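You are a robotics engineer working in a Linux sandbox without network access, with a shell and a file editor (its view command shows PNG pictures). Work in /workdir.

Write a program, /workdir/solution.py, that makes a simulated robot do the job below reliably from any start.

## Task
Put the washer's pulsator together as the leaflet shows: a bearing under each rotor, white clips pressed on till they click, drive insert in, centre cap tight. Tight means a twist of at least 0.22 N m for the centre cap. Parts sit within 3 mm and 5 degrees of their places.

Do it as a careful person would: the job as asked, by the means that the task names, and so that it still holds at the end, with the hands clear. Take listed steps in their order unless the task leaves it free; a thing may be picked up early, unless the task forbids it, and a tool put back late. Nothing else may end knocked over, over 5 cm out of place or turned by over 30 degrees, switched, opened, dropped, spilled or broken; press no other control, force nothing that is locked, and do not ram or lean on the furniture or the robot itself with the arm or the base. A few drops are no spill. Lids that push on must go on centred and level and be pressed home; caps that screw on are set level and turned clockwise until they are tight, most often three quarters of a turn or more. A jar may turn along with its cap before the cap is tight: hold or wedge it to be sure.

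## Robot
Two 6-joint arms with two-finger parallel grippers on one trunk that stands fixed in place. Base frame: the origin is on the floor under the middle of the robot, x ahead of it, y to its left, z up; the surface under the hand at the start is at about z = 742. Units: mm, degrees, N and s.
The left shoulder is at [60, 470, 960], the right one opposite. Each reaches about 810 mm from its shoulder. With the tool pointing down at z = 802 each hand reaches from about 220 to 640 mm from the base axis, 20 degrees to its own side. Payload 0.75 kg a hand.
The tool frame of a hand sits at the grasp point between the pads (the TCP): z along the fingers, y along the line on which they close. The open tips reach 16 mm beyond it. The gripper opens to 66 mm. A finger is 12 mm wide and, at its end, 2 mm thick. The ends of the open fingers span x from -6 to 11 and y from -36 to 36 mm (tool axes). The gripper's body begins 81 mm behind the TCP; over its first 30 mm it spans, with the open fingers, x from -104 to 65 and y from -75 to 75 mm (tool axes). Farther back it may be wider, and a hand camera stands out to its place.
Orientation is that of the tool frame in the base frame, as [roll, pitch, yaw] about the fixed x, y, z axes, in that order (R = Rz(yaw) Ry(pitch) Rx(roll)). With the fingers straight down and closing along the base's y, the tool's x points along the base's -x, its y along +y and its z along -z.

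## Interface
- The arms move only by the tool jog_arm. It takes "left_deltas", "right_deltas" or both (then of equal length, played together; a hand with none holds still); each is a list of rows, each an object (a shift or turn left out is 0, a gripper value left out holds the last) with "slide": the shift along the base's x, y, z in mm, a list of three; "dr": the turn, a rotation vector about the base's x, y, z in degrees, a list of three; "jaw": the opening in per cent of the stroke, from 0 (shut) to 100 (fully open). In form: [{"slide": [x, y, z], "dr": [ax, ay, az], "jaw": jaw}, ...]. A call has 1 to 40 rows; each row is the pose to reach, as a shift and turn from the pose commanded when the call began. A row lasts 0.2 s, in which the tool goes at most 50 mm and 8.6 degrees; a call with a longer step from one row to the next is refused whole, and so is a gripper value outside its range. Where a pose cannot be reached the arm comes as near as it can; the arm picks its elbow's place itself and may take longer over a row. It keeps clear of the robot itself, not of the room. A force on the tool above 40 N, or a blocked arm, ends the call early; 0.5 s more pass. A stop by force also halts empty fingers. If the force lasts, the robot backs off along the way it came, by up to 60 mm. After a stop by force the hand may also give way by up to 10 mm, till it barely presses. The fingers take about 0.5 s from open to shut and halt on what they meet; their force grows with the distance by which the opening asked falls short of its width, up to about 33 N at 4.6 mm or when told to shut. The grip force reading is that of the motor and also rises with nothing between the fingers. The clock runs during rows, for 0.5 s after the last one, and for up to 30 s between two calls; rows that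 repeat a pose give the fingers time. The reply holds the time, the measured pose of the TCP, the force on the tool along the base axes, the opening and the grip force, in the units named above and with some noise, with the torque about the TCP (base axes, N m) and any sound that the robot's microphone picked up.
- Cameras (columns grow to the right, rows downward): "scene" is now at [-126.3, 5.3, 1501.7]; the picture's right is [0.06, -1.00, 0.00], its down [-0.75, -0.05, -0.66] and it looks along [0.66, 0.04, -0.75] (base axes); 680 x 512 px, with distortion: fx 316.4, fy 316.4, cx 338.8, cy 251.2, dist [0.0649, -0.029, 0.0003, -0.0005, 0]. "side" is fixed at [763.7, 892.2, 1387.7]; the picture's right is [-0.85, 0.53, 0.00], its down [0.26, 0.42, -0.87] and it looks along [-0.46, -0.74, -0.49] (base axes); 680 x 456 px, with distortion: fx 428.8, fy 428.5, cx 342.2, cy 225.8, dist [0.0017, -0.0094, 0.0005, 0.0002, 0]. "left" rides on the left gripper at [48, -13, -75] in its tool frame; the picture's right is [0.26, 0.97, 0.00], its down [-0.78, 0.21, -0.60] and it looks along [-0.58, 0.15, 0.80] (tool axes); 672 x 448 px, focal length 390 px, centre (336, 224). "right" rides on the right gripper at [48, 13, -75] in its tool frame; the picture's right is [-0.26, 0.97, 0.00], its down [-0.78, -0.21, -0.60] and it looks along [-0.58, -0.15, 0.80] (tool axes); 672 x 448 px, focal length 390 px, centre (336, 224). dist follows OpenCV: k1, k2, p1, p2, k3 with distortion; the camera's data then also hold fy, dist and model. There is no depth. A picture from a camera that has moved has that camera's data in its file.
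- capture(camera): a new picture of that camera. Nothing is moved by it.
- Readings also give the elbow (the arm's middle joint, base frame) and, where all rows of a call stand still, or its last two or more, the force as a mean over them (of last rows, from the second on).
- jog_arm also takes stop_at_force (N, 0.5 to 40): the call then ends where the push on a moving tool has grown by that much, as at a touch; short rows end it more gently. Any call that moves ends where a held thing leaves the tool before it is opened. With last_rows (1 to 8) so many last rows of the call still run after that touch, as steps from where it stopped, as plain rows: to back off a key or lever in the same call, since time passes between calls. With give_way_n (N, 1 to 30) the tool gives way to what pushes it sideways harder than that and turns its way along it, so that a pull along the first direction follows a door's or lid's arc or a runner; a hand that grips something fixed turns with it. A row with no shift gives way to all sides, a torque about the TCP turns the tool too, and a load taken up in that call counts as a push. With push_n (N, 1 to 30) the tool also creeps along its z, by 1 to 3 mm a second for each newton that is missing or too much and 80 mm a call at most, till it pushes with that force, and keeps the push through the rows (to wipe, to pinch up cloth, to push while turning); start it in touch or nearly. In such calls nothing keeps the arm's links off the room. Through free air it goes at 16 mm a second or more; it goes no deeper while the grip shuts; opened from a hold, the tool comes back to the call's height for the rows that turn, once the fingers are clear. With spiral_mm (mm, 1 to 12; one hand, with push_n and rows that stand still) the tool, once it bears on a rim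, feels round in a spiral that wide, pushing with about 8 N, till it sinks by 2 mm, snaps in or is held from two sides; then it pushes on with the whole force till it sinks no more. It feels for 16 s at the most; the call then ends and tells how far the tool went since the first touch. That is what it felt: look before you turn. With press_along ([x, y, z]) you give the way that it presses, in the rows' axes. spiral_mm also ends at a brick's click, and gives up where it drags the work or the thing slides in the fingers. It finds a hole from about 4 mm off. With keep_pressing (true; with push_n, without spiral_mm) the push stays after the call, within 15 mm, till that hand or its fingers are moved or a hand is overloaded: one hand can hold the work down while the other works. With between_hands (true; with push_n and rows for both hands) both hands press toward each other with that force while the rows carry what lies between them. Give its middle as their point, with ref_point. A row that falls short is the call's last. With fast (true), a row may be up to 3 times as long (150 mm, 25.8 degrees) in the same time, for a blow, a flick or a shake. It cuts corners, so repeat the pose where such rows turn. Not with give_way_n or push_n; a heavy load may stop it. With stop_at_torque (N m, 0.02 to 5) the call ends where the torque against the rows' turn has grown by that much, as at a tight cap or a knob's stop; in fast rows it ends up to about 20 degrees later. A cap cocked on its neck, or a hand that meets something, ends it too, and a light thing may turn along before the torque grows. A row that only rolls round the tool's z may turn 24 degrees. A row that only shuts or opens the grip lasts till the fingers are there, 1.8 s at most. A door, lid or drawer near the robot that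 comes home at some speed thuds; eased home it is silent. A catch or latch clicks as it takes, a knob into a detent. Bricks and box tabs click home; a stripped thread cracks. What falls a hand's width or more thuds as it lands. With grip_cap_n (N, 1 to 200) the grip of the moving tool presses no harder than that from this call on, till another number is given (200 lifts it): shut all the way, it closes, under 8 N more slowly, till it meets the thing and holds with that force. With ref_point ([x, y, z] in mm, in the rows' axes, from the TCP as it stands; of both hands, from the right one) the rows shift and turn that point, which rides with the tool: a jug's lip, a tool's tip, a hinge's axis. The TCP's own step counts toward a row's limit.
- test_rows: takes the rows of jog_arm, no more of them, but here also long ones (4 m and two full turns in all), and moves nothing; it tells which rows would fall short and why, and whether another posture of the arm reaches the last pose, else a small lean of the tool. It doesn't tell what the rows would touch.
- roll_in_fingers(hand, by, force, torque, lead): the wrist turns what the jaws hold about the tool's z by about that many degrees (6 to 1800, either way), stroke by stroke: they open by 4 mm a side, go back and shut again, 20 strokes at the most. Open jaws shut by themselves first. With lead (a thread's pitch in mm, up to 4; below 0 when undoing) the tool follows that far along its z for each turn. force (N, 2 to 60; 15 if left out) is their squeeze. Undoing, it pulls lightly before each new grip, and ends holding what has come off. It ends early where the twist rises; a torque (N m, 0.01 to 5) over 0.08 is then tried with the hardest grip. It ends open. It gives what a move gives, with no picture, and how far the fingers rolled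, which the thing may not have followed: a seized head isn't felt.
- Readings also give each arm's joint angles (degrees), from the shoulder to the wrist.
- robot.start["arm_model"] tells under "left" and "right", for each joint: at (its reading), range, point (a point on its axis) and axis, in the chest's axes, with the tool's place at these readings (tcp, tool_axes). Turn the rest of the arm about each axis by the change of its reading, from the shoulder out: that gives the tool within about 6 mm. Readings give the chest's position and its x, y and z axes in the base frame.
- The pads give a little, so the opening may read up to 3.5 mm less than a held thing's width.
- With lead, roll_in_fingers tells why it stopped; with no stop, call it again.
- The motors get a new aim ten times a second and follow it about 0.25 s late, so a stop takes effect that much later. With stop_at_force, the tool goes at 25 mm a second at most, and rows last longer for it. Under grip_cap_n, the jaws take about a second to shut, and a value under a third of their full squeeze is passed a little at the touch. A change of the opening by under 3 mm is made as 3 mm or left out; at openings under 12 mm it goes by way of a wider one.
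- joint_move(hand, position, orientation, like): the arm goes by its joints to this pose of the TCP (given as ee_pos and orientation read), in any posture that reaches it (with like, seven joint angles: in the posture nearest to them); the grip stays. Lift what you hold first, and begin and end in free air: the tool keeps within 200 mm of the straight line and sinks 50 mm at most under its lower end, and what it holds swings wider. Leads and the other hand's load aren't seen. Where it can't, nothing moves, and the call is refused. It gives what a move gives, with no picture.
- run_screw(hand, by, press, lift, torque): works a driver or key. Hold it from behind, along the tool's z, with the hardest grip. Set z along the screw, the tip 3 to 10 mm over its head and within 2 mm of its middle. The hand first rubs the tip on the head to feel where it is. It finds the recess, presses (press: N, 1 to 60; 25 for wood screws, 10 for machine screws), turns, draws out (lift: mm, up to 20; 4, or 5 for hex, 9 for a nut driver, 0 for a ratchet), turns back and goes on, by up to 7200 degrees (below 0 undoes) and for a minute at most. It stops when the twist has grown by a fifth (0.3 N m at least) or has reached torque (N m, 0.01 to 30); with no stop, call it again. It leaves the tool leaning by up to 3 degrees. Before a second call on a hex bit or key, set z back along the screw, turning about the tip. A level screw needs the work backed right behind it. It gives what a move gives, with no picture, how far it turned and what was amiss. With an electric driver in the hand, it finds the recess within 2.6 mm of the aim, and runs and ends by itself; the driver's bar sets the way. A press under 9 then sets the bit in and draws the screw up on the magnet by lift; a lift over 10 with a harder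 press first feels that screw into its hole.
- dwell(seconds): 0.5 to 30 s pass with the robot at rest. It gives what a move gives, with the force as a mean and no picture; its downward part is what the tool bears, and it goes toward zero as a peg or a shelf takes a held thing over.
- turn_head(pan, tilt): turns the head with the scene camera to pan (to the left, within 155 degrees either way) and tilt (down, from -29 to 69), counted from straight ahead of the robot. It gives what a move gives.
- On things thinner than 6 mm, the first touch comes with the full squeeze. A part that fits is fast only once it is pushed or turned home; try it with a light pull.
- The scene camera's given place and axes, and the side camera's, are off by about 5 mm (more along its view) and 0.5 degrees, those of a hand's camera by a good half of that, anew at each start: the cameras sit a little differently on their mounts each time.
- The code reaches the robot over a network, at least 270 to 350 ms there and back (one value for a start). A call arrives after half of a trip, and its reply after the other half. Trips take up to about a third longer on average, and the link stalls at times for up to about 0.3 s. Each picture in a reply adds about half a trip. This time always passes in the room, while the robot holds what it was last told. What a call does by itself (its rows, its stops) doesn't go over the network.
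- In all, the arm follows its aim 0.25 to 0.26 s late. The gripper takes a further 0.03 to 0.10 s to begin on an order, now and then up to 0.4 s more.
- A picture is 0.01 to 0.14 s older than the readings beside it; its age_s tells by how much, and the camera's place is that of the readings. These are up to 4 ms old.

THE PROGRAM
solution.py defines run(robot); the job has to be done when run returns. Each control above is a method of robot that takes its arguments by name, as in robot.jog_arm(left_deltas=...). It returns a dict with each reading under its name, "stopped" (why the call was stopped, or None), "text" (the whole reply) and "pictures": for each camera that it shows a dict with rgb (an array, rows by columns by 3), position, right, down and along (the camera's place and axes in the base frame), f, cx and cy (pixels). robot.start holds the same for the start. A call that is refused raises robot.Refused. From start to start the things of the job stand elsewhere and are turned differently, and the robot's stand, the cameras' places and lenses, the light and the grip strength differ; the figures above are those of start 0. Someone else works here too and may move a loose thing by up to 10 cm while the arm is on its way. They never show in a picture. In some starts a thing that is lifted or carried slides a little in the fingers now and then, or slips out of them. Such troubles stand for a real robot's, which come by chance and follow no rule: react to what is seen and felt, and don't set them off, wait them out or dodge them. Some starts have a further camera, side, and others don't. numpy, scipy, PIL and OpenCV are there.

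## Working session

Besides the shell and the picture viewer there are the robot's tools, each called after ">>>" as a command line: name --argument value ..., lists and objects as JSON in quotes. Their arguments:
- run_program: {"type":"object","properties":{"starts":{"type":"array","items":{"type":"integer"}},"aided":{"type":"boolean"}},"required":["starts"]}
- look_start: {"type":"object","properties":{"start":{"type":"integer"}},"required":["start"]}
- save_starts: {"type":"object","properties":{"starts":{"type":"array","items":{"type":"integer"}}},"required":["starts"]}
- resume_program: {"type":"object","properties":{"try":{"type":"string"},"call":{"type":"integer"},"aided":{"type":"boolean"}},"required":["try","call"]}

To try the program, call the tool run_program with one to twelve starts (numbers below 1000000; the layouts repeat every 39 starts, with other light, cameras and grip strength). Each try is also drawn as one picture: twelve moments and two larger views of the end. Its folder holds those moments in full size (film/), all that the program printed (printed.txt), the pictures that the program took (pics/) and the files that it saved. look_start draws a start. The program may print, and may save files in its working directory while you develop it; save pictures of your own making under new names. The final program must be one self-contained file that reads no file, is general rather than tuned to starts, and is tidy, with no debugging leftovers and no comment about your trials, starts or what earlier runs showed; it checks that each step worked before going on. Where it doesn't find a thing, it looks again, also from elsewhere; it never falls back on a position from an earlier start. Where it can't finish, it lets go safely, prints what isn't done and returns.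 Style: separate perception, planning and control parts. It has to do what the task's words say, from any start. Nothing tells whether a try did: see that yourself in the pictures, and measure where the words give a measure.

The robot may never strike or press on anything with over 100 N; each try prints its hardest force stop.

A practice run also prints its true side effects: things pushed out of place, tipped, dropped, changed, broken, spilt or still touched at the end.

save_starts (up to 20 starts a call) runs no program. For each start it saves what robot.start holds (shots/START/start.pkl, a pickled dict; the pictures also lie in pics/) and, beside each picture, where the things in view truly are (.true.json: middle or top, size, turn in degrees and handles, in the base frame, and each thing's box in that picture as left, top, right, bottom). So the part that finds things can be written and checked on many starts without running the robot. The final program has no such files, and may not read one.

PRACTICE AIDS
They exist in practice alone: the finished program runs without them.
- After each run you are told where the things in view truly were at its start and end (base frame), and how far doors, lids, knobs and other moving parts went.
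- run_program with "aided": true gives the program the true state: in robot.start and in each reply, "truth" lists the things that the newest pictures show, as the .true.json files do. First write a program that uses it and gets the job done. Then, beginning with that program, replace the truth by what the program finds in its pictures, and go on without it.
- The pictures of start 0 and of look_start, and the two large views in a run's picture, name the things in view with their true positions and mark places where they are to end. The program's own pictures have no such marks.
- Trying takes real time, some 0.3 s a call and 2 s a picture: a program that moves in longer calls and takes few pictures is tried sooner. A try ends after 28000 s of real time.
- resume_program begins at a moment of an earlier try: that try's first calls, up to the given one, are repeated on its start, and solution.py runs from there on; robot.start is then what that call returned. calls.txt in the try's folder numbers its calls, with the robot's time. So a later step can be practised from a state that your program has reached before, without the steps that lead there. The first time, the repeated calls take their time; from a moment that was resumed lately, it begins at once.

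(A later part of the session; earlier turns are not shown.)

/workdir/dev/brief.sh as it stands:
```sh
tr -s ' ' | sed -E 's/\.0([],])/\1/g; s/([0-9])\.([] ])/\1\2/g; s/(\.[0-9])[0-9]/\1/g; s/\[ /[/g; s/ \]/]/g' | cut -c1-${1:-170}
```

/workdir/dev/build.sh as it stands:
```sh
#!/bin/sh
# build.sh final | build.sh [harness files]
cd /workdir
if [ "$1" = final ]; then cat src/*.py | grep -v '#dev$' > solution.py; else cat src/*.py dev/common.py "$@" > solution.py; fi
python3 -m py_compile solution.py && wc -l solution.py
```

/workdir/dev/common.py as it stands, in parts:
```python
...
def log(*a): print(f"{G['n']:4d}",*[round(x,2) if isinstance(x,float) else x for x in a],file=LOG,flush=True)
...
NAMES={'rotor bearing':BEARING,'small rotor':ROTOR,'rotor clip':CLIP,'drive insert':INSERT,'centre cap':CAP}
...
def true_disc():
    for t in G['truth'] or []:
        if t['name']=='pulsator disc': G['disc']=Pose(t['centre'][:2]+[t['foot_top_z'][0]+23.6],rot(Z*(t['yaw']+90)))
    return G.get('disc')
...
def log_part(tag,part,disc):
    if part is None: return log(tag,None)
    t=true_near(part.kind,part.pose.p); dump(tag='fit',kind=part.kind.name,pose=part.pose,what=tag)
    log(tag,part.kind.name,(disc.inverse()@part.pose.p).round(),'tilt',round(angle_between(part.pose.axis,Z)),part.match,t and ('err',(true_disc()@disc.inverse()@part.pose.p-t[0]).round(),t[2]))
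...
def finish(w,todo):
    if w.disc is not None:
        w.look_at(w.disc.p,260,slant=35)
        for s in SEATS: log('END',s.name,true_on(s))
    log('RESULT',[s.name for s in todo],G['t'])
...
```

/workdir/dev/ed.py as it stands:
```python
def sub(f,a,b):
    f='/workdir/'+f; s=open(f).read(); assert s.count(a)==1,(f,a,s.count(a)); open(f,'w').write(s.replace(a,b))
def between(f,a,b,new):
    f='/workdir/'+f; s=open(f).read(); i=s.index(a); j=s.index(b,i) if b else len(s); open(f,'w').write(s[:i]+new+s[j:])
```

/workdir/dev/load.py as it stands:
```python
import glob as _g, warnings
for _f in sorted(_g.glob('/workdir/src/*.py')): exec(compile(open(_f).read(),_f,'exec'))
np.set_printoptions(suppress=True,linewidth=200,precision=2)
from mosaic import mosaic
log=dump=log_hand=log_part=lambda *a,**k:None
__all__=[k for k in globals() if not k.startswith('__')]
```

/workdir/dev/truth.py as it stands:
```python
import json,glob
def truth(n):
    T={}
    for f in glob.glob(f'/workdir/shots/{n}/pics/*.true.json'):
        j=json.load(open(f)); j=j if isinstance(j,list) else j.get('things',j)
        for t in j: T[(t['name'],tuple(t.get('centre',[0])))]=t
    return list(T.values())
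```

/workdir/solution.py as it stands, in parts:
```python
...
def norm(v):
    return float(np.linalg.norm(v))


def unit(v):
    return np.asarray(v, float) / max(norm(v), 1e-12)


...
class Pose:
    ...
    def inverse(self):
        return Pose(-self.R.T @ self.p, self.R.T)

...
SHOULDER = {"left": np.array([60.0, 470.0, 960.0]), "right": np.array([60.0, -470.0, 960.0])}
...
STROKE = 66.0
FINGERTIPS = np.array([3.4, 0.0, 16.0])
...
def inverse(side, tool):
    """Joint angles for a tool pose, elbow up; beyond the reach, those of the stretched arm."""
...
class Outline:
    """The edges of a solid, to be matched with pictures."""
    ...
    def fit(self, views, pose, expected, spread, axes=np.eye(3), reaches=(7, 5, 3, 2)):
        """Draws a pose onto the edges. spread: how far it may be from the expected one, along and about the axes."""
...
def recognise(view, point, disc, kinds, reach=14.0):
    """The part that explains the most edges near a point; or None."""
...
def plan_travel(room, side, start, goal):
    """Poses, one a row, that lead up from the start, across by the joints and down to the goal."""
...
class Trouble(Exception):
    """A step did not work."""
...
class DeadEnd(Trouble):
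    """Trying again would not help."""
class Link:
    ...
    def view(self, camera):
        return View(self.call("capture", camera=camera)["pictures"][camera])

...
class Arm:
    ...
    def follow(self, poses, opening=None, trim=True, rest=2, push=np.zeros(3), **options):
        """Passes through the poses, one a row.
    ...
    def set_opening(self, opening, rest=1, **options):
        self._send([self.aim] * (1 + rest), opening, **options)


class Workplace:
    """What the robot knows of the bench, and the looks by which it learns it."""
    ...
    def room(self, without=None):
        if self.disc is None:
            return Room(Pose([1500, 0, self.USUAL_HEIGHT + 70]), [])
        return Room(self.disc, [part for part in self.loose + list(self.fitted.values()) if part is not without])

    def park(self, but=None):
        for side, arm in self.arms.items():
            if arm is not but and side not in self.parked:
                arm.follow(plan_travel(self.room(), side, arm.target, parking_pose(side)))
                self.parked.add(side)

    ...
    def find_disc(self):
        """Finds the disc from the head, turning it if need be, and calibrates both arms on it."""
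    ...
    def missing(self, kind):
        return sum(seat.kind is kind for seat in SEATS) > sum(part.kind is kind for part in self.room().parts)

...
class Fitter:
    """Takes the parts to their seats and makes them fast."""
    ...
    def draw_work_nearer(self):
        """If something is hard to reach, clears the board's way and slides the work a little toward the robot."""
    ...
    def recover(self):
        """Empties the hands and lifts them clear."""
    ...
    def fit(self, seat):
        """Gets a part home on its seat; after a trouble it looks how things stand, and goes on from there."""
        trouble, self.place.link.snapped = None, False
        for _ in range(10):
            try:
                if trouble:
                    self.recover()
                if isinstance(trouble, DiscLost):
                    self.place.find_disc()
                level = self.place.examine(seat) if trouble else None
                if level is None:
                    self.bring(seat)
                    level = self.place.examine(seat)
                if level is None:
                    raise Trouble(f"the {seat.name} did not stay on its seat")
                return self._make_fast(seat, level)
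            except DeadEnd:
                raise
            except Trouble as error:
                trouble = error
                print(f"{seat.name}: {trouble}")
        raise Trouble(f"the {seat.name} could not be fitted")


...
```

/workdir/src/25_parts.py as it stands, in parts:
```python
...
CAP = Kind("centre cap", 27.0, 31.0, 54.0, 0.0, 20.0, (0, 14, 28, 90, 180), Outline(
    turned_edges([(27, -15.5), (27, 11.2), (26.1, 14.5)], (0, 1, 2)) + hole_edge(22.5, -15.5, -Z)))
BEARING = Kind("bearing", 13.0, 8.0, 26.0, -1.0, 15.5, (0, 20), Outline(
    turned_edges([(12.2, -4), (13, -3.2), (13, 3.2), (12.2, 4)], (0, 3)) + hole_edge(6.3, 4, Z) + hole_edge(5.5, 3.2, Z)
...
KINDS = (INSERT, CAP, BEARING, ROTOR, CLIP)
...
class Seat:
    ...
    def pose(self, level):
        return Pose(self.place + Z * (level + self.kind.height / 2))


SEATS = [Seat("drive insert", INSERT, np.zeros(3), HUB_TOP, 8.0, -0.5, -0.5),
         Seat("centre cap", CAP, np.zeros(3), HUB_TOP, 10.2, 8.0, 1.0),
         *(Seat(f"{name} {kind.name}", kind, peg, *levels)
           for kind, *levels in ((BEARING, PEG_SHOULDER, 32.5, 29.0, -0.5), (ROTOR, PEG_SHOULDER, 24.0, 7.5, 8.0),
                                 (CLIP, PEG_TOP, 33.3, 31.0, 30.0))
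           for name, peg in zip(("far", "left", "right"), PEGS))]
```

```bash
cd /workdir && grep -n '#dev$' src/*.py | cut -c1-220; cat dev/res.py; cat dev/seg.sh; cat dev/layouts.py
```

```text
src/30_find.py:115:    log('again', found.pose.p - part.pose.p, rotvec(found.pose.R @ part.pose.R.T), found.match)  #dev
src/30_find.py:116:    dump(tag='fit', kind=part.kind.name, pose=found.pose, what='again')  #dev
src/30_find.py:129:    log_hand(kind, view, expected, kept, moved, pose is moved)  #dev
src/30_find.py:142:        log('on seat', seat.name, level, match, round(angle_between(pose.axis, Z)), 'TRUE', true_on(seat))  #dev
src/30_find.py:143:        dump(tag='fit', kind=seat.kind.name, pose=pose, what='seat', disc=disc, seat=seat.name)  #dev
src/60_arm.py:169:            log('come down', self.miss(point))  #dev
src/70_work.py:62:        log('calibrated', arm.side, seen, self.disc.p, arm.errors.values)  #dev
src/70_work.py:68:        log('sight', *(('none',) if camera is None else rel(view.pose @ camera.inverse(), self.disc)))  #dev
src/70_work.py:101:                log('search', self.disc.inverse() @ place, len(places), view is not None)  #dev
src/70_work.py:130:            log_part('inspect', part, self.disc)  #dev
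src/80_fit.py:55:                    log('== put by', part.kind.name, transfer.grip.side, transfer.grip.lean, transfer.cost, G['t'])  #dev
src/80_fit.py:61:                log('TROUBLE', trouble)  #dev
src/80_fit.py:76:                log('pull', arm.opening, arm.pose.p - goal.p, arm.pose.p - pose.p, arm.force)  #dev
src/80_fit.py:85:            log('==', seat.name, transfer.grip.side, transfer.grip.lean, transfer.cost, transfer.final, G['t'])  #dev
src/80_fit.py:132:            log('grasp miss', part and arm.pose.inverse() @ grasp().p)  #dev
src/80_fit.py:140:        log('gap', arm.opening)  #dev
src/80_fit.py:210:            log('lowered', level_now(), arm.force, (arm.pose @ foot - disc @ seat.place)[:2])  #dev
src/80_fit.py:213:                log('nudged', push, level_now(), arm.force, (arm.pose @ foot - disc @ seat.place)[:2])  #dev
src/80_fit.py:216:            arm.look(); log('MISSED', true_on(seat))  #dev
src/80_fit.py:243:                log('press', push, level_now(), arm.force @ rot(Z * heading(outward)), ((arm.pose @ contact - top(0)) @ rot(Z * heading(outward)))[:2])  #dev
src/80_fit.py:261:        log('pressing', arm.side, angle_between(tool.axis, -Z), across @ outward)  #dev
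src/80_fit.py:268:            log('STROKE', short, level, gain, home)  #dev
src/80_fit.py:293:            log('stroke', arm.opening, arm.pose.p - arm.target.p)  #dev
src/80_fit.py:299:                log('  twist', twist, arm.force, arm.pose.p - arm.target.p, (arm.planned - arm.q)[5])  #dev
src/80_fit.py:364:                log('TROUBLE', trouble)  #dev
src/80_fit.py:381:    finish(workplace, todo)  #dev
import sys,glob,re,os
HOME={'insert':-0.6,'cap':1.0,'bearing':-0.6,'rotor':7.4,'clip':29.9}
for d in sorted(glob.glob(f'/workdir/runs/{sys.argv[1]}_*'),key=lambda d:int(d.split('start')[-1])):
    if not os.path.exists(d+'/log.txt'): print(d,'no log'); continue
    L=open(d+'/log.txt').read().split('\n'); n=int(d.split('start')[-1])
    res=[l for l in L if 'RESULT' in l]; bad=[]
    for l in L:
        m=re.match(r'\s*\d+ END (\w+ (\w+)) (.*)',l)
        if m:
            v=[float(x) for x in re.findall(r'-?\d+\.?\d*',m[3])]
            if not v: bad.append(m[1]+':unseen') if m[2] not in('insert','bearing') else None
            elif abs(v[2]-HOME[m[2]])>1.2 or abs(v[0])+abs(v[1])>4 or min(v[3],180-v[3])>3:
                if not(m[2]=='bearing' and abs(v[0])+abs(v[1])>60): bad.append(f'{m[1]}:{[round(x) for x in v]}')
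    cnt=lambda k:sum(k in l for l in L)
    print(f'{n}(L{n%39})',res[0].strip()[:70] if res else 'NO RESULT '+L[-2][:60],'snaps',cnt('heard: snap'),'miss',cnt('MISSED'),'strokes',cnt('STROKE'),'moved',cnt('MOVED'),'xfers',cnt('=='),bad[:3])
    k=0
    for l in L:
        if 'TROUBLE' in l or ('!!' in l and 'heard: snap' not in l):
            k+=1
            if k<=int(sys.argv[2] if len(sys.argv)>2 else 6): print('    ',l.strip()[:150])
awk -v a=$2 -v b=$3 '$1>=a && $1<=b' /workdir/runs/$1/log.txt | grep -v '!!' | sed 's/array//g' | sh /workdir/dev/brief.sh ${4:-130}
from load import *
from truth import truth
NAMES={'rotor bearing':BEARING,'small rotor':ROTOR,'rotor clip':CLIP,'drive insert':INSERT,'centre cap':CAP}
def layout(n,seed=0):
    rng=np.random.default_rng(seed+n)
    T=truth(n); b=[t for t in T if t['name']=='pulsator parts board'][0]; td=Pose(b['centre'][:2]+[b['foot_top_z'][0]+40],rot(Z*(b['yaw']+90)))
    parts=[]
    for t in T:
        if t['name'] not in NAMES: continue
        k=NAMES[t['name']]; tilt=t.get('tilt',0); l=td.inverse()@np.array(t['centre'])
        if tilt in (0,180): R=rot(Z*(t['yaw']+30))@rot(Y*tilt)
        elif abs(tilt-90)<3: R=rot(Z*(t['yaw']+rng.choice([90,-90])))@rot(Y*90)@rot(Z*(30 if k.six_sided else 0))
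        else:
            d=np.abs(l[:2])-BOARD_HALF; i=d.argmax(); o=np.zeros(3); o[i]=np.sign(l[i])
            R=rot(Z*heading(td.R@o))@rot(Y*tilt)
        parts.append(Part(k,Pose(t['centre'],R)))
    return td,parts
```

```bash
cd /workdir/dev && python3 - <<'E'
from ed import *
sub('src/25_parts.py','15.5, (0, 20), Outline(','15.5, (0, 22, 45, 68, 90), Outline(')
E
cat > x_drop.py <<'E'

G['cap']=2300
def run(robot):
    w=Workplace(robot); f=Fitter(w); rng=np.random.default_rng(int(abs(robot.start['left_ee_pos'][0])*1000))
    S={'armed':False,'looks':None,'stray':None,'kind':None}; lost={k:[] for k in KINDS}; undone=[]
    travel,look_at,call,pick=w.travel,w.look_at,w.link.call,f.pick
    def note():
        for t in G['truth'] or []:
            known=[p.pose.p for p in w.room().parts if p.kind is S['kind'] and p not in [w.fitted.get(S['seat'])]]+[p for p in lost[S['kind']] if p is not None]
            if NAMES.get(t['name']) is S['kind'] and all(norm(p-t['centre'])>18 for p in known) and S['stray'] is None:
                S['stray']=np.array(t['centre']); log('LANDED',t['name'],(true_disc().inverse()@S['stray']).round(),'tilt',t.get('tilt'),t['centre'],'reach',round(min(norm((S['stray']-s)[:2]) for s in SHOULDER.values())))
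    def t(arm,goal,**o):
        if not (f.hold and S['armed']): return travel(arm,goal,**o)
        S['armed']=False; w.park(but=arm); w.parked.discard(arm.side)
        path=plan_travel(w.room(),arm.side,arm.target,goal); k=int(rng.integers(3,len(path))); a=max(1,k-8)
        arm.follow(path[:a],trim=False,rest=0)
        jaw=min(100.,100*(arm.opening+12)/STROKE)
        def c(name,**kw):
            for row in kw[arm.side+'_deltas'][-3:]: row['jaw']=jaw
            return call(name,**kw)
        w.link.call=c
        try: arm.follow(path[a:k+3],trim=False,rest=0)
        finally: w.link.call=call
        arm.set_opening(0,rest=3)
        log('DROP',f.hold.kind.name,k,len(path),(w.disc.inverse()@(path[k]@FINGERTIPS)).round())
        S.update(looks=0,stray=None,kind=f.hold.kind); w.link.view('scene'); note()
        raise Trouble('dev drop')
    def l(*a,**k):
        if S['looks'] is not None:
            S['looks']+=1
            if S['looks']>30: raise DeadEnd('DEV too many looks')
        v=look_at(*a,**k)
        if S['looks'] is not None: note()
        return v
    def p(tr):
        if S['looks'] is not None: log('FOUND after',S['looks'])
        S['looks']=None; return pick(tr)
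    w.travel,w.look_at,f.pick=t,l,p
    w.missing=lambda kind: sum(s.kind is kind for s in SEATS)>sum(q.kind is kind for q in w.room().parts)+len(lost[kind])
    try:
        w.find_disc(); f.draw_work_nearer()
        for seat in SEATS:
            S.update(armed=True,seat=seat)
            try: f.fit(seat)
            except Trouble as e:
                log('TROUBLE LOST',seat.name,e); undone.append(seat.name); S.update(looks=None,armed=False)
                if 'DEV CAP' in str(e): break
                f.recover()
                if S['stray'] is not None:
                    q=w.disc@true_disc().inverse()@S['stray']; sights=[]
                    for _ in range(3):
                        v=look_at(q,150,Z,27,sights)
                        if v is not None: sights.append(unit(q-v.pose.p)); log_part('post',recognise(v,q,w.disc,[seat.kind]),w.disc)
                    w.loose=[x for x in w.loose if norm(x.pose.p-q)>15]
                if w.missing(seat.kind): lost[seat.kind].append(S['stray'])
    except Trouble as e:
        log('TROUBLE FATAL',e); undone.append('fatal')
    with suppress(Trouble): f.recover()
    finish(w,[s for s in SEATS if s.name in undone])
    w.park()
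E
cd .. && sh dev/build.sh dev/x_drop.py && sed -i 's/^                print(f"{seat.name}: {trouble}")$/                pass/' solution.py && grep -n 'print(' solution.py
```

```text
2011 solution.py
1570:                print(f"drawing the work nearer: {trouble}")
1888:        print(f"Stopped: {trouble}. Not done: {', '.join(seat.name for seat in todo)}.")
1899:def log(*a): print(f"{G['n']:4d}",*[round(x,2) if isinstance(x,float) else x for x in a],file=LOG,flush=True)
```

>>> run_program --starts '[240,241,243,244,245,246,247,248,250,251,252,254]' --aided true

```text
start 240: the program ran to its end; ended at 6149 s after 1945 calls; force stops 2, the hardest at 40 N; side effects: rotor clip on the floor; picture: runs/038_start240/film.png
truly, at the start (base frame, mm): rotor bearing middle [251.0, 362.0, 751.0], turned -77.0 degrees; small rotor middle [205.0, 424.0, 754.0], turned -91.0 degrees; rotor bearing middle [339.0, 382.0, 751.0], turned -77.0 degrees; small rotor middle [371.0, 480.0, 754.0], turned -58.0 degrees; rotor bearing middle [426.0, 402.0, 751.0], turned -77.0 degrees; small rotor middle [377.0, 610.0, 751.0], turned 173.0 degrees; drive insert middle [431.0, -181.0, 757.0], turned -127.0 degrees; rotor clip middle [397.0, -274.0, 740.0], turned 15.0 degrees; rotor clip middle [445.0, -109.0, 749.0], turned -8.0 degrees; rotor clip middle [330.0, -179.0, 749.0], turned 105.0 degrees; centre cap middle [583.0, 13.0, 758.0], turned -12.0 degrees; pulsator disc middle [397.0, 175.0, 776.0], turned -77.0 degrees; pulsator parts board middle [397.0, 175.0, 744.0], turned -77.0 degrees; pulsator leaflet middle [714.0, 267.0, 863.0], turned -87.0 degrees
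truly, at the end (base frame, mm): rotor bearing middle [320.0, 314.0, 747.0], turned -65.0 degrees; small rotor middle [371.0, 91.0, 780.0], turned -151.0 degrees; rotor bearing middle [339.0, 382.0, 751.0], turned -77.0 degrees; small rotor middle [483.0, 195.0, 788.0], turned 6.0 degrees; small rotor middle [337.0, 239.0, 780.0], turned 175.0 degrees; drive insert middle [405.0, 166.0, 797.0], turned 164.0 degrees; rotor clip middle [757.0, -779.0, -3.0], turned 167.0 degrees; rotor clip middle [371.0, 90.0, 806.0], turned 99.0 degrees; rotor clip middle [483.0, 194.0, 806.0], turned -168.0 degrees; centre cap middle [628.0, 25.0, 746.0], turned -35.0 degrees; pulsator disc middle [397.0, 175.0, 776.0], turned -77.0 degrees

start 241: the program ran to its end; ended at 5491 s after 2023 calls; force stops 1, the hardest at 40 N; side effects: none; picture: runs/038_start241/film.png
truly, at the start (base frame, mm): rotor bearing middle [444.0, 247.0, 766.0], turned -91.0 degrees; small rotor middle [538.0, 433.0, 769.0], turned 21.0 degrees; rotor bearing middle [534.0, 246.0, 766.0], turned -91.0 degrees; small rotor middle [361.0, 360.0, 764.0], turned 51.0 degrees; rotor bearing middle [624.0, 245.0, 766.0], turned -91.0 degrees; small rotor middle [625.0, 396.0, 769.0], turned 85.0 degrees; drive insert middle [367.0, -146.0, 760.0], turned 55.0 degrees; rotor clip middle [636.0, -226.0, 765.0], turned 40.0 degrees; rotor clip middle [379.0, -237.0, 765.0], turned 171.0 degrees; rotor clip middle [585.0, -167.0, 765.0], turned -117.0 degrees; centre cap middle [480.0, -317.0, 774.0], turned 94.0 degrees; pulsator disc middle [542.0, 31.0, 792.0], turned -91.0 degrees; pulsator parts board middle [542.0, 31.0, 759.0], turned -91.0 degrees
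truly, at the end (base frame, mm): small rotor middle [468.0, -22.0, 795.0], turned -49.0 degrees; rotor bearing middle [516.0, 95.0, 788.0], turned 145.0 degrees; small rotor middle [471.0, 131.0, 803.0], turned -40.0 degrees; small rotor middle [601.0, 52.0, 803.0], turned 97.0 degrees; rotor clip middle [471.0, 130.0, 821.0], turned 27.0 degrees; rotor clip middle [602.0, 52.0, 821.0], turned 96.0 degrees; rotor clip middle [468.0, -22.0, 821.0], turned -60.0 degrees; centre cap middle [514.0, 53.0, 802.0], turned -107.0 degrees
drawing the work nearer: the bearing is no longer where it was

start 243: the program ran to its end; ended at 7396 s after 2305 calls; force stops 0; side effects: none; picture: runs/038_start243/film.png
truly, at the start (base frame, mm): rotor bearing middle [437.0, 235.0, 768.0], turned -100.0 degrees; small rotor middle [505.0, 378.0, 771.0], turned 100.0 degrees; rotor bearing middle [526.0, 220.0, 768.0], turned -100.0 degrees; small rotor middle [374.0, 310.0, 766.0], turned -107.0 degrees; rotor bearing middle [614.0, 205.0, 768.0], turned -100.0 degrees; small rotor middle [671.0, 378.0, 771.0], turned 135.0 degrees; drive insert middle [347.0, -354.0, 774.0], turned 99.0 degrees; rotor clip middle [311.0, -273.0, 766.0], turned -10.0 degrees; rotor clip middle [613.0, -209.0, 766.0], turned 88.0 degrees; rotor clip middle [258.0, -350.0, 754.0], turned 55.0 degrees; centre cap middle [506.0, -290.0, 775.0], turned 142.0 degrees; pulsator disc middle [499.0, 6.0, 793.0], turned -100.0 degrees; pulsator parts board middle [499.0, 6.0, 761.0], turned -100.0 degrees; door middle [386.0, 1165.0, 1007.0], turned to 0.0 degrees (shut 0.0, open 100.0)
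truly, at the end (base frame, mm): rotor bearing middle [437.0, 235.0, 768.0], turned -100.0 degrees; small rotor middle [726.0, 109.0, 759.0], turned -17.0 degrees; rotor bearing middle [526.0, 220.0, 768.0], turned -100.0 degrees; small rotor middle [468.0, 89.0, 797.0], turned 65.0 degrees; rotor bearing middle [614.0, 205.0, 768.0], turned -100.0 degrees; small rotor middle [586.0, -7.0, 797.0], turned 22.0 degrees; drive insert middle [314.0, -268.0, 769.0], turned 162.0 degrees; rotor clip middle [407.0, -243.0, 766.0], turned 54.0 degrees; rotor clip middle [671.0, -144.0, 754.0], turned -30.0 degrees; rotor clip middle [400.0, -146.0, 766.0], turned -110.0 degrees; centre cap middle [505.0, -41.0, 809.0], turned -154.0 degrees
truly, parts that move: door turns from 0 (shut) to 100 (open) degrees: 0 at the start, 0 to 0 on the way, 0 at the end
drawing the work nearer: the bearing is no longer where it was

start 244: the program ran to its end; ended at 7768 s after 2305 calls; force stops 0; side effects: none; picture: runs/038_start244/film.png
truly, at the start (base frame, mm): rotor bearing middle [428.0, 298.0, 770.0], turned -93.0 degrees; small rotor middle [368.0, 402.0, 771.0], turned 85.0 degrees; rotor bearing middle [518.0, 293.0, 770.0], turned -93.0 degrees; small rotor middle [457.0, 509.0, 771.0], turned -89.0 degrees; rotor bearing middle [608.0, 288.0, 770.0], turned -93.0 degrees; small rotor middle [645.0, 460.0, 773.0], turned -12.0 degrees; drive insert middle [434.0, -178.0, 776.0], turned 117.0 degrees; rotor clip middle [323.0, 85.0, 756.0], turned -29.0 degrees; rotor clip middle [348.0, -124.0, 768.0], turned 11.0 degrees; rotor clip middle [346.0, -181.0, 768.0], turned -75.0 degrees; centre cap middle [438.0, -323.0, 777.0], turned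 99.0 degrees; pulsator disc middle [516.0, 78.0, 795.0], turned -93.0 degrees; pulsator parts board middle [516.0, 78.0, 763.0], turned -93.0 degrees
truly, at the end (base frame, mm): rotor bearing middle [428.0, 298.0, 770.0], turned -93.0 degrees; small rotor middle [469.0, 5.0, 799.0], turned -146.0 degrees; rotor bearing middle [518.0, 293.0, 770.0], turned -93.0 degrees; small rotor middle [476.0, 156.0, 799.0], turned 7.0 degrees; rotor bearing middle [608.0, 288.0, 770.0], turned -93.0 degrees; small rotor middle [604.0, 74.0, 799.0], turned -30.0 degrees; drive insert middle [517.0, 79.0, 802.0], turned -153.0 degrees; rotor clip middle [477.0, 157.0, 825.0], turned 128.0 degrees; rotor clip middle [503.0, -28.0, 794.0], turned -144.0 degrees; rotor clip middle [459.0, -14.0, 803.0], turned 84.0 degrees; centre cap middle [518.0, 68.0, 812.0], turned -176.0 degrees

start 245: the program ran to its end; ended at 7010 s after 2305 calls; force stops 0; side effects: none; picture: runs/038_start245/film.png
truly, at the start (base frame, mm): rotor bearing middle [358.0, 274.0, 764.0], turned -86.0 degrees; small rotor middle [385.0, 386.0, 767.0], turned -101.0 degrees; rotor bearing middle [448.0, 280.0, 764.0], turned -86.0 degrees; small rotor middle [480.0, 442.0, 767.0], turned -91.0 degrees; rotor bearing middle [538.0, 287.0, 764.0], turned -86.0 degrees; small rotor middle [590.0, 385.0, 767.0], turned 55.0 degrees; drive insert middle [526.0, -297.0, 770.0], turned -72.0 degrees; rotor clip middle [556.0, -180.0, 762.0], turned 84.0 degrees; rotor clip middle [564.0, -95.0, 762.0], turned -9.0 degrees; rotor clip middle [310.0, -147.0, 750.0], turned 59.0 degrees; centre cap middle [610.0, -287.0, 771.0], turned 65.0 degrees; pulsator disc middle [473.0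, 67.0, 789.0], turned -86.0 degrees; pulsator parts board middle [473.0, 67.0, 757.0], turned -86.0 degrees
truly, at the end (base frame, mm): rotor bearing middle [363.0, 274.0, 764.0], turned -85.0 degrees; small rotor middle [415.0, 410.0, 783.0], turned 151.0 degrees; rotor bearing middle [452.0, 281.0, 764.0], turned -85.0 degrees; small rotor middle [432.0, 141.0, 793.0], turned 169.0 degrees; rotor bearing middle [543.0, 290.0, 764.0], turned -81.0 degrees; small rotor middle [569.0, 75.0, 793.0], turned 90.0 degrees; drive insert middle [481.0, 69.0, 796.0], turned -86.0 degrees; rotor clip middle [569.0, 74.0, 819.0], turned 131.0 degrees; rotor clip middle [575.0, -91.0, 762.0], turned -8.0 degrees; rotor clip middle [314.0, -100.0, 750.0], turned -72.0 degrees; centre cap middle [481.0, 68.0, 799.0], turned 69.0 degrees

start 246: the program ran to its end; ended at 6603 s after 2289 calls; force stops 0; side effects: none; picture: runs/038_start246/film.png
truly, at the start (base frame, mm): rotor bearing middle [348.0, 230.0, 768.0], turned -83.0 degrees; small rotor middle [419.0, 456.0, 768.0], turned -81.0 degrees; rotor bearing middle [437.0, 241.0, 768.0], turned -83.0 degrees; small rotor middle [524.0, 325.0, 771.0], turned 166.0 degrees; rotor bearing middle [527.0, 251.0, 768.0], turned -83.0 degrees; small rotor middle [609.0, 398.0, 767.0], turned -78.0 degrees; drive insert middle [573.0, -368.0, 774.0], turned 107.0 degrees; rotor clip middle [298.0, -115.0, 755.0], turned 55.0 degrees; rotor clip middle [478.0, -254.0, 767.0], turned -35.0 degrees; rotor clip middle [317.0, -283.0, 755.0], turned 118.0 degrees; centre cap middle [596.0, -205.0, 776.0], turned -7.0 degrees; pulsator disc middle [472.0, 28.0, 794.0], turned -83.0 degrees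; pulsator parts board middle [472.0, 28.0, 761.0], turned -83.0 degrees; pulsator leaflet middle [772.0, 75.0, 881.0], turned -91.0 degrees
truly, at the end (base frame, mm): rotor bearing middle [348.0, 230.0, 768.0], turned -83.0 degrees; small rotor middle [422.0, 100.0, 797.0], turned 120.0 degrees; rotor bearing middle [437.0, 241.0, 768.0], turned -83.0 degrees; small rotor middle [560.0, 38.0, 797.0], turned 81.0 degrees; rotor bearing middle [527.0, 251.0, 768.0], turned -83.0 degrees; small rotor middle [436.0, -51.0, 797.0], turned -137.0 degrees; drive insert middle [472.0, 29.0, 800.0], turned 35.0 degrees; rotor clip middle [436.0, -52.0, 823.0], turned 156.0 degrees; rotor clip middle [421.0, 100.0, 823.0], turned 110.0 degrees; rotor clip middle [560.0, 37.0, 823.0], turned 17.0 degrees; centre cap middle [473.0, 28.0, 804.0], turned 95.0 degrees
drawing the work nearer: the bearing is no longer where it was
drawing the work nearer: the bearing is no longer where it was
drawing the work nearer: the bearing is no longer where it was
drawing the work nearer: the bearing is no longer where it was

start 247: the program ran to its end; ended at 6272 s after 2159 calls; force stops 0; side effects: none; picture: runs/038_start247/film.png
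truly, at the start (base frame, mm): rotor bearing middle [326.0, 241.0, 757.0], turned -75.0 degrees; small rotor middle [246.0, 393.0, 760.0], turned 15.0 degrees; rotor bearing middle [413.0, 264.0, 757.0], turned -75.0 degrees; small rotor middle [337.0, 462.0, 758.0], turned 67.0 degrees; rotor bearing middle [500.0, 287.0, 757.0], turned -75.0 degrees; small rotor middle [338.0, 362.0, 760.0], turned 179.0 degrees; drive insert middle [469.0, -349.0, 763.0], turned 117.0 degrees; rotor clip middle [558.0, -340.0, 755.0], turned 109.0 degrees; rotor clip middle [515.0, -250.0, 755.0], turned -172.0 degrees; rotor clip middle [370.0, -154.0, 755.0], turned -112.0 degrees; centre cap middle [670.0, -131.0, 764.0], turned 28.0 degrees; pulsator disc middle [478.0, 59.0, 782.0], turned -75.0 degrees; pulsator parts board middle [478.0, 59.0, 750.0], turned -75.0 degrees
truly, at the end (base frame, mm): rotor bearing middle [431.0, 88.0, 779.0], turned 140.0 degrees; small rotor middle [577.0, 249.0, 760.0], turned -90.0 degrees; small rotor middle [417.0, 123.0, 794.0], turned -22.0 degrees; rotor bearing middle [452.0, -26.0, 779.0], turned -17.0 degrees; small rotor middle [450.0, -236.0, 777.0], turned -120.0 degrees; rotor clip middle [489.0, -77.0, 781.0], turned 171.0 degrees; rotor clip middle [452.0, -26.0, 812.0], turned -170.0 degrees; rotor clip middle [563.0, 78.0, 812.0], turned 13.0 degrees; centre cap middle [477.0, 58.0, 792.0], turned -88.0 degrees
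drawing the work nearer: the bearing is no longer where it was
drawing the work nearer: the bearing is no longer where it was
drawing the work nearer: the bearing is no longer where it was

start 248: the program ran to its end; ended at 5649 s after 1895 calls; force stops 0; side effects: none; picture: runs/038_start248/film.png
truly, at the start (base frame, mm): rotor bearing middle [316.0, 220.0, 751.0], turned -79.0 degrees; small rotor middle [257.0, 334.0, 754.0], turned 138.0 degrees; rotor bearing middle [404.0, 238.0, 751.0], turned -79.0 degrees; small rotor middle [473.0, 470.0, 751.0], turned -12.0 degrees; rotor bearing middle [492.0, 255.0, 751.0], turned -79.0 degrees; small rotor middle [491.0, 362.0, 754.0], turned 33.0 degrees; drive insert middle [292.0, -102.0, 740.0], turned -176.0 degrees; rotor clip middle [635.0, -337.0, 749.0], turned -89.0 degrees; rotor clip middle [584.0, -203.0, 749.0], turned 160.0 degrees; rotor clip middle [505.0, -335.0, 749.0], turned 19.0 degrees; centre cap middle [397.0, -272.0, 758.0], turned -149.0 degrees; pulsator disc middle [455.0, 28.0, 776.0], turned -79.0 degrees; pulsator parts board middle [455.0, 28.0, 744.0], turned -79.0 degrees
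truly, at the end (base frame, mm): rotor bearing middle [316.0, 221.0, 751.0], turned -79.0 degrees; small rotor middle [542.0, 43.0, 780.0], turned -76.0 degrees; rotor bearing middle [404.0, 238.0, 751.0], turned -79.0 degrees; small rotor middle [424.0, -55.0, 780.0], turned 68.0 degrees; rotor bearing middle [492.0, 255.0, 751.0], turned -79.0 degrees; small rotor middle [398.0, 97.0, 780.0], turned -106.0 degrees; rotor clip middle [398.0, 96.0, 806.0], turned 11.0 degrees; rotor clip middle [424.0, -54.0, 806.0], turned 176.0 degrees; centre cap middle [455.0, 28.0, 786.0], turned 167.0 degrees

start 250: the program ran to its end; ended at 6574 s after 2125 calls; force stops 0; side effects: none; picture: runs/038_start250/film.png
truly, at the start (base frame, mm): rotor bearing middle [404.0, 271.0, 767.0], turned -100.0 degrees; small rotor middle [409.0, 466.0, 770.0], turned -99.0 degrees; rotor bearing middle [493.0, 255.0, 767.0], turned -100.0 degrees; small rotor middle [439.0, 330.0, 770.0], turned 65.0 degrees; rotor bearing middle [582.0, 239.0, 767.0], turned -100.0 degrees; small rotor middle [653.0, 334.0, 770.0], turned 101.0 degrees; drive insert middle [461.0, -290.0, 773.0], turned 40.0 degrees; rotor clip middle [404.0, -191.0, 766.0], turned 139.0 degrees; rotor clip middle [302.0, -307.0, 766.0], turned -178.0 degrees; rotor clip middle [357.0, -115.0, 766.0], turned -112.0 degrees; centre cap middle [527.0, -263.0, 775.0], turned 3.0 degrees; pulsator disc middle [465.0, 41.0, 793.0], turned -100.0 degrees; pulsator parts board middle [465.0, 41.0, 760.0], turned -100.0 degrees
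truly, at the end (base frame, mm): rotor bearing middle [405.0, 270.0, 767.0], turned -100.0 degrees; small rotor middle [553.0, 28.0, 796.0], turned -64.0 degrees; rotor bearing middle [493.0, 255.0, 767.0], turned -100.0 degrees; small rotor middle [422.0, 8.0, 796.0], turned 70.0 degrees; rotor bearing middle [582.0, 239.0, 767.0], turned -100.0 degrees; small rotor middle [606.0, 159.0, 775.0], turned 155.0 degrees; drive insert middle [464.0, -113.0, 769.0], turned -156.0 degrees; rotor clip middle [417.0, -78.0, 792.0], turned -63.0 degrees; rotor clip middle [410.0, -27.0, 822.0], turned 70.0 degrees; rotor clip middle [553.0, 28.0, 822.0], turned 65.0 degrees; centre cap middle [466.0, 41.0, 803.0], turned -133.0 degrees
drawing the work nearer: the bearing is no longer where it was

start 251: the program crashed; ended at 105 s after 37 calls; force stops 0; side effects: none; picture: runs/038_start251/film.png
truly, at the start (base frame, mm): rotor bearing middle [400.0, 194.0, 760.0], turned -92.0 degrees; small rotor middle [617.0, 281.0, 763.0], turned -4.0 degrees; rotor bearing middle [490.0, 190.0, 760.0], turned -92.0 degrees; small rotor middle [318.0, 231.0, 758.0], turned -117.0 degrees; rotor bearing middle [580.0, 187.0, 760.0], turned -92.0 degrees; small rotor middle [534.0, 250.0, 763.0], turned -86.0 degrees; drive insert middle [338.0, -291.0, 766.0], turned -14.0 degrees; rotor clip middle [317.0, -140.0, 752.0], turned 153.0 degrees; rotor clip middle [413.0, -333.0, 759.0], turned -179.0 degrees; rotor clip middle [404.0, -435.0, 759.0], turned 112.0 degrees; centre cap middle [611.0, -341.0, 768.0], turned -173.0 degrees; pulsator disc middle [492.0, -25.0, 785.0], turned -92.0 degrees; pulsator parts board middle [492.0, -25.0, 753.0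], turned -92.0 degrees
truly, at the end (base frame, mm): rotor bearing middle [400.0, 194.0, 760.0], turned -92.0 degrees; small rotor middle [617.0, 281.0, 763.0], turned -4.0 degrees; rotor bearing middle [490.0, 190.0, 760.0], turned -92.0 degrees; small rotor middle [318.0, 231.0, 758.0], turned -117.0 degrees; rotor bearing middle [580.0, 187.0, 760.0], turned -92.0 degrees; small rotor middle [534.0, 250.0, 763.0], turned -86.0 degrees; drive insert middle [338.0, -291.0, 766.0], turned -14.0 degrees; rotor clip middle [317.0, -140.0, 752.0], turned 153.0 degrees; rotor clip middle [413.0, -333.0, 759.0], turned -179.0 degrees; rotor clip middle [404.0, -435.0, 759.0], turned 112.0 degrees; centre cap middle [611.0, -341.0, 768.0], turned -173.0 degrees; teal t-shirt middle [756.0, -394.0, 769.0], its own corners (two of the hem, then the upper outer ends) [[811.0, -380.0, 742.0], [796.0, -442.0, 741.0], [760.0, -494.0, 742.0], [711.0, -376.0, 741.0]], the middle of its top edge [759.0, -448.0, 767.0], 21% lying open
Traceback (most recent call last):
  File "solution.py", line 1992, in run
    w.find_disc(); f.draw_work_nearer()
                   ~~~~~~~~~~~~~~~~~~^^
  File "solution.py", line 1556, in draw_work_nearer
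    place.search(KINDS, self.hint)
    ~~~~~~~~~~~~^^^^^^^^^^^^^^^^^^
  File "solution.py", line 1456, in search
    self._note_new_parts(view)
    ~~~~~~~~~~~~~~~~~~~~^^^^^^
  File "solution.py", line 1467, in _note_new_parts
    part = self.inspect(suspect.pose.p, kinds)
  File "solution.py", line 1480, in inspect
    log_part('inspect', part, self.disc)  #dev
    ~~~~~~~~^^^^^^^^^^^^^^^^^^^^^^^^^^^^
  File "solution.py", line 1936, in log_part
    log(tag,part.kind.name,(disc.inverse()@part.pose.p).round(),'tilt',round(angle_between(part.pose.axis,Z)),part.match,t and ('err',(true_disc()@disc.inverse()@part.pose.p-t[0]).round(),t[2]))
                                                                                                                                       ~~~~~~~~~~~^~~~~~~~~~~~~~~
TypeError: unsupported operand type(s) for @: 'NoneType' and 'Pose'

start 252: the program crashed; ended at 119 s after 40 calls; force stops 0; side effects: none; picture: runs/038_start252/film.png
truly, at the start (base frame, mm): rotor bearing middle [438.0, 297.0, 754.0], turned -100.0 degrees; small rotor middle [369.0, 339.0, 753.0], turned -57.0 degrees; rotor bearing middle [526.0, 282.0, 754.0], turned -100.0 degrees; small rotor middle [668.0, 472.0, 755.0], turned -147.0 degrees; rotor bearing middle [615.0, 266.0, 754.0], turned -100.0 degrees; small rotor middle [497.0, 371.0, 757.0], turned 153.0 degrees; drive insert middle [413.0, -382.0, 744.0], turned -8.0 degrees; rotor clip middle [658.0, -138.0, 741.0], turned 35.0 degrees; rotor clip middle [387.0, -111.0, 753.0], turned 3.0 degrees; rotor clip middle [318.0, -101.0, 753.0], turned -11.0 degrees; centre cap middle [533.0, -220.0, 762.0], turned 42.0 degrees; pulsator disc middle [500.0, 68.0, 780.0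], turned -100.0 degrees; pulsator parts board middle [500.0, 68.0, 747.0], turned -100.0 degrees
truly, at the end (base frame, mm): rotor bearing middle [438.0, 297.0, 754.0], turned -100.0 degrees; small rotor middle [369.0, 339.0, 753.0], turned -57.0 degrees; rotor bearing middle [526.0, 282.0, 754.0], turned -100.0 degrees; small rotor middle [668.0, 472.0, 755.0], turned -147.0 degrees; rotor bearing middle [615.0, 266.0, 754.0], turned -100.0 degrees; small rotor middle [497.0, 371.0, 757.0], turned 153.0 degrees; drive insert middle [413.0, -382.0, 744.0], turned -8.0 degrees; rotor clip middle [658.0, -138.0, 741.0], turned 35.0 degrees; rotor clip middle [387.0, -111.0, 753.0], turned 3.0 degrees; rotor clip middle [318.0, -101.0, 753.0], turned -11.0 degrees; centre cap middle [533.0, -220.0, 762.0], turned 42.0 degrees; teal t-shirt middle [714.0, -332.0, 764.0], its own corners (two of the hem, then the upper outer ends) [[770.0, -326.0, 736.0], [747.0, -385.0, 736.0], [705.0, -432.0, 736.0], [672.0, -309.0, 735.0]], the middle of its top edge [709.0, -386.0, 762.0], 21% lying open
Traceback (most recent call last):
  File "solution.py", line 1992, in run
    w.find_disc(); f.draw_work_nearer()
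                   ~~~~~~~~~~~~~~~~~~^^
  File "solution.py", line 1556, in draw_work_nearer
    place.search(KINDS, self.hint)
    ~~~~~~~~~~~~^^^^^^^^^^^^^^^^^^
  File "solution.py", line 1456, in search
    self._note_new_parts(view)
    ~~~~~~~~~~~~~~~~~~~~^^^^^^
  File "solution.py", line 1467, in _note_new_parts
    part = self.inspect(suspect.pose.p, kinds)
  File "solution.py", line 1480, in inspect
    log_part('inspect', part, self.disc)  #dev
    ~~~~~~~~^^^^^^^^^^^^^^^^^^^^^^^^^^^^
  File "solution.py", line 1936, in log_part
    log(tag,part.kind.name,(disc.inverse()@part.pose.p).round(),'tilt',round(angle_between(part.pose.axis,Z)),part.match,t and ('err',(true_disc()@disc.inverse()@part.pose.p-t[0]).round(),t[2]))
                                                                                                                                       ~~~~~~~~~~~^~~~~~~~~~~~~~~
TypeError: unsupported operand type(s) for @: 'NoneType' and 'Pose'

start 254: the program ran to its end; ended at 6672 s after 2305 calls; force stops 2, the hardest at 49 N; side effects: none; picture: runs/038_start254/film.png
truly, at the start (base frame, mm): rotor bearing middle [372.0, 141.0, 751.0], turned -94.0 degrees; small rotor middle [428.0, 332.0, 754.0], turned 58.0 degrees; rotor bearing middle [461.0, 135.0, 751.0], turned -94.0 degrees; small rotor middle [298.0, 257.0, 749.0], turned 164.0 degrees; rotor bearing middle [551.0, 128.0, 751.0], turned -94.0 degrees; small rotor middle [293.0, 161.0, 749.0], turned 178.0 degrees; drive insert middle [484.0, -427.0, 757.0], turned -147.0 degrees; rotor clip middle [524.0, -293.0, 750.0], turned -8.0 degrees; rotor clip middle [530.0, -352.0, 750.0], turned 158.0 degrees; rotor clip middle [545.0, -441.0, 750.0], turned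 -36.0 degrees; centre cap middle [442.0, -290.0, 759.0], turned -97.0 degrees; pulsator disc middle [457.0, -80.0, 776.0], turned -94.0 degrees; pulsator parts board middle [457.0, -80.0, 744.0], turned -94.0 degrees
truly, at the end (base frame, mm): rotor bearing middle [480.0, 34.0, 773.0], turned 73.0 degrees; small rotor middle [421.0, 0.0, 780.0], turned -112.0 degrees; rotor bearing middle [544.0, -89.0, 773.0], turned -130.0 degrees; small rotor middle [373.0, -426.0, 771.0], turned 2.0 degrees; rotor bearing middle [552.0, 129.0, 751.0], turned -94.0 degrees; small rotor middle [545.0, -89.0, 788.0], turned 167.0 degrees; drive insert middle [457.0, -80.0, 783.0], turned -96.0 degrees; rotor clip middle [546.0, 11.0, 776.0], turned -113.0 degrees; rotor clip middle [421.0, 0.0, 807.0], turned -160.0 degrees; rotor clip middle [545.0, -441.0, 750.0], turned -36.0 degrees; centre cap middle [457.0, -80.0, 786.0], turned 123.0 degrees
```

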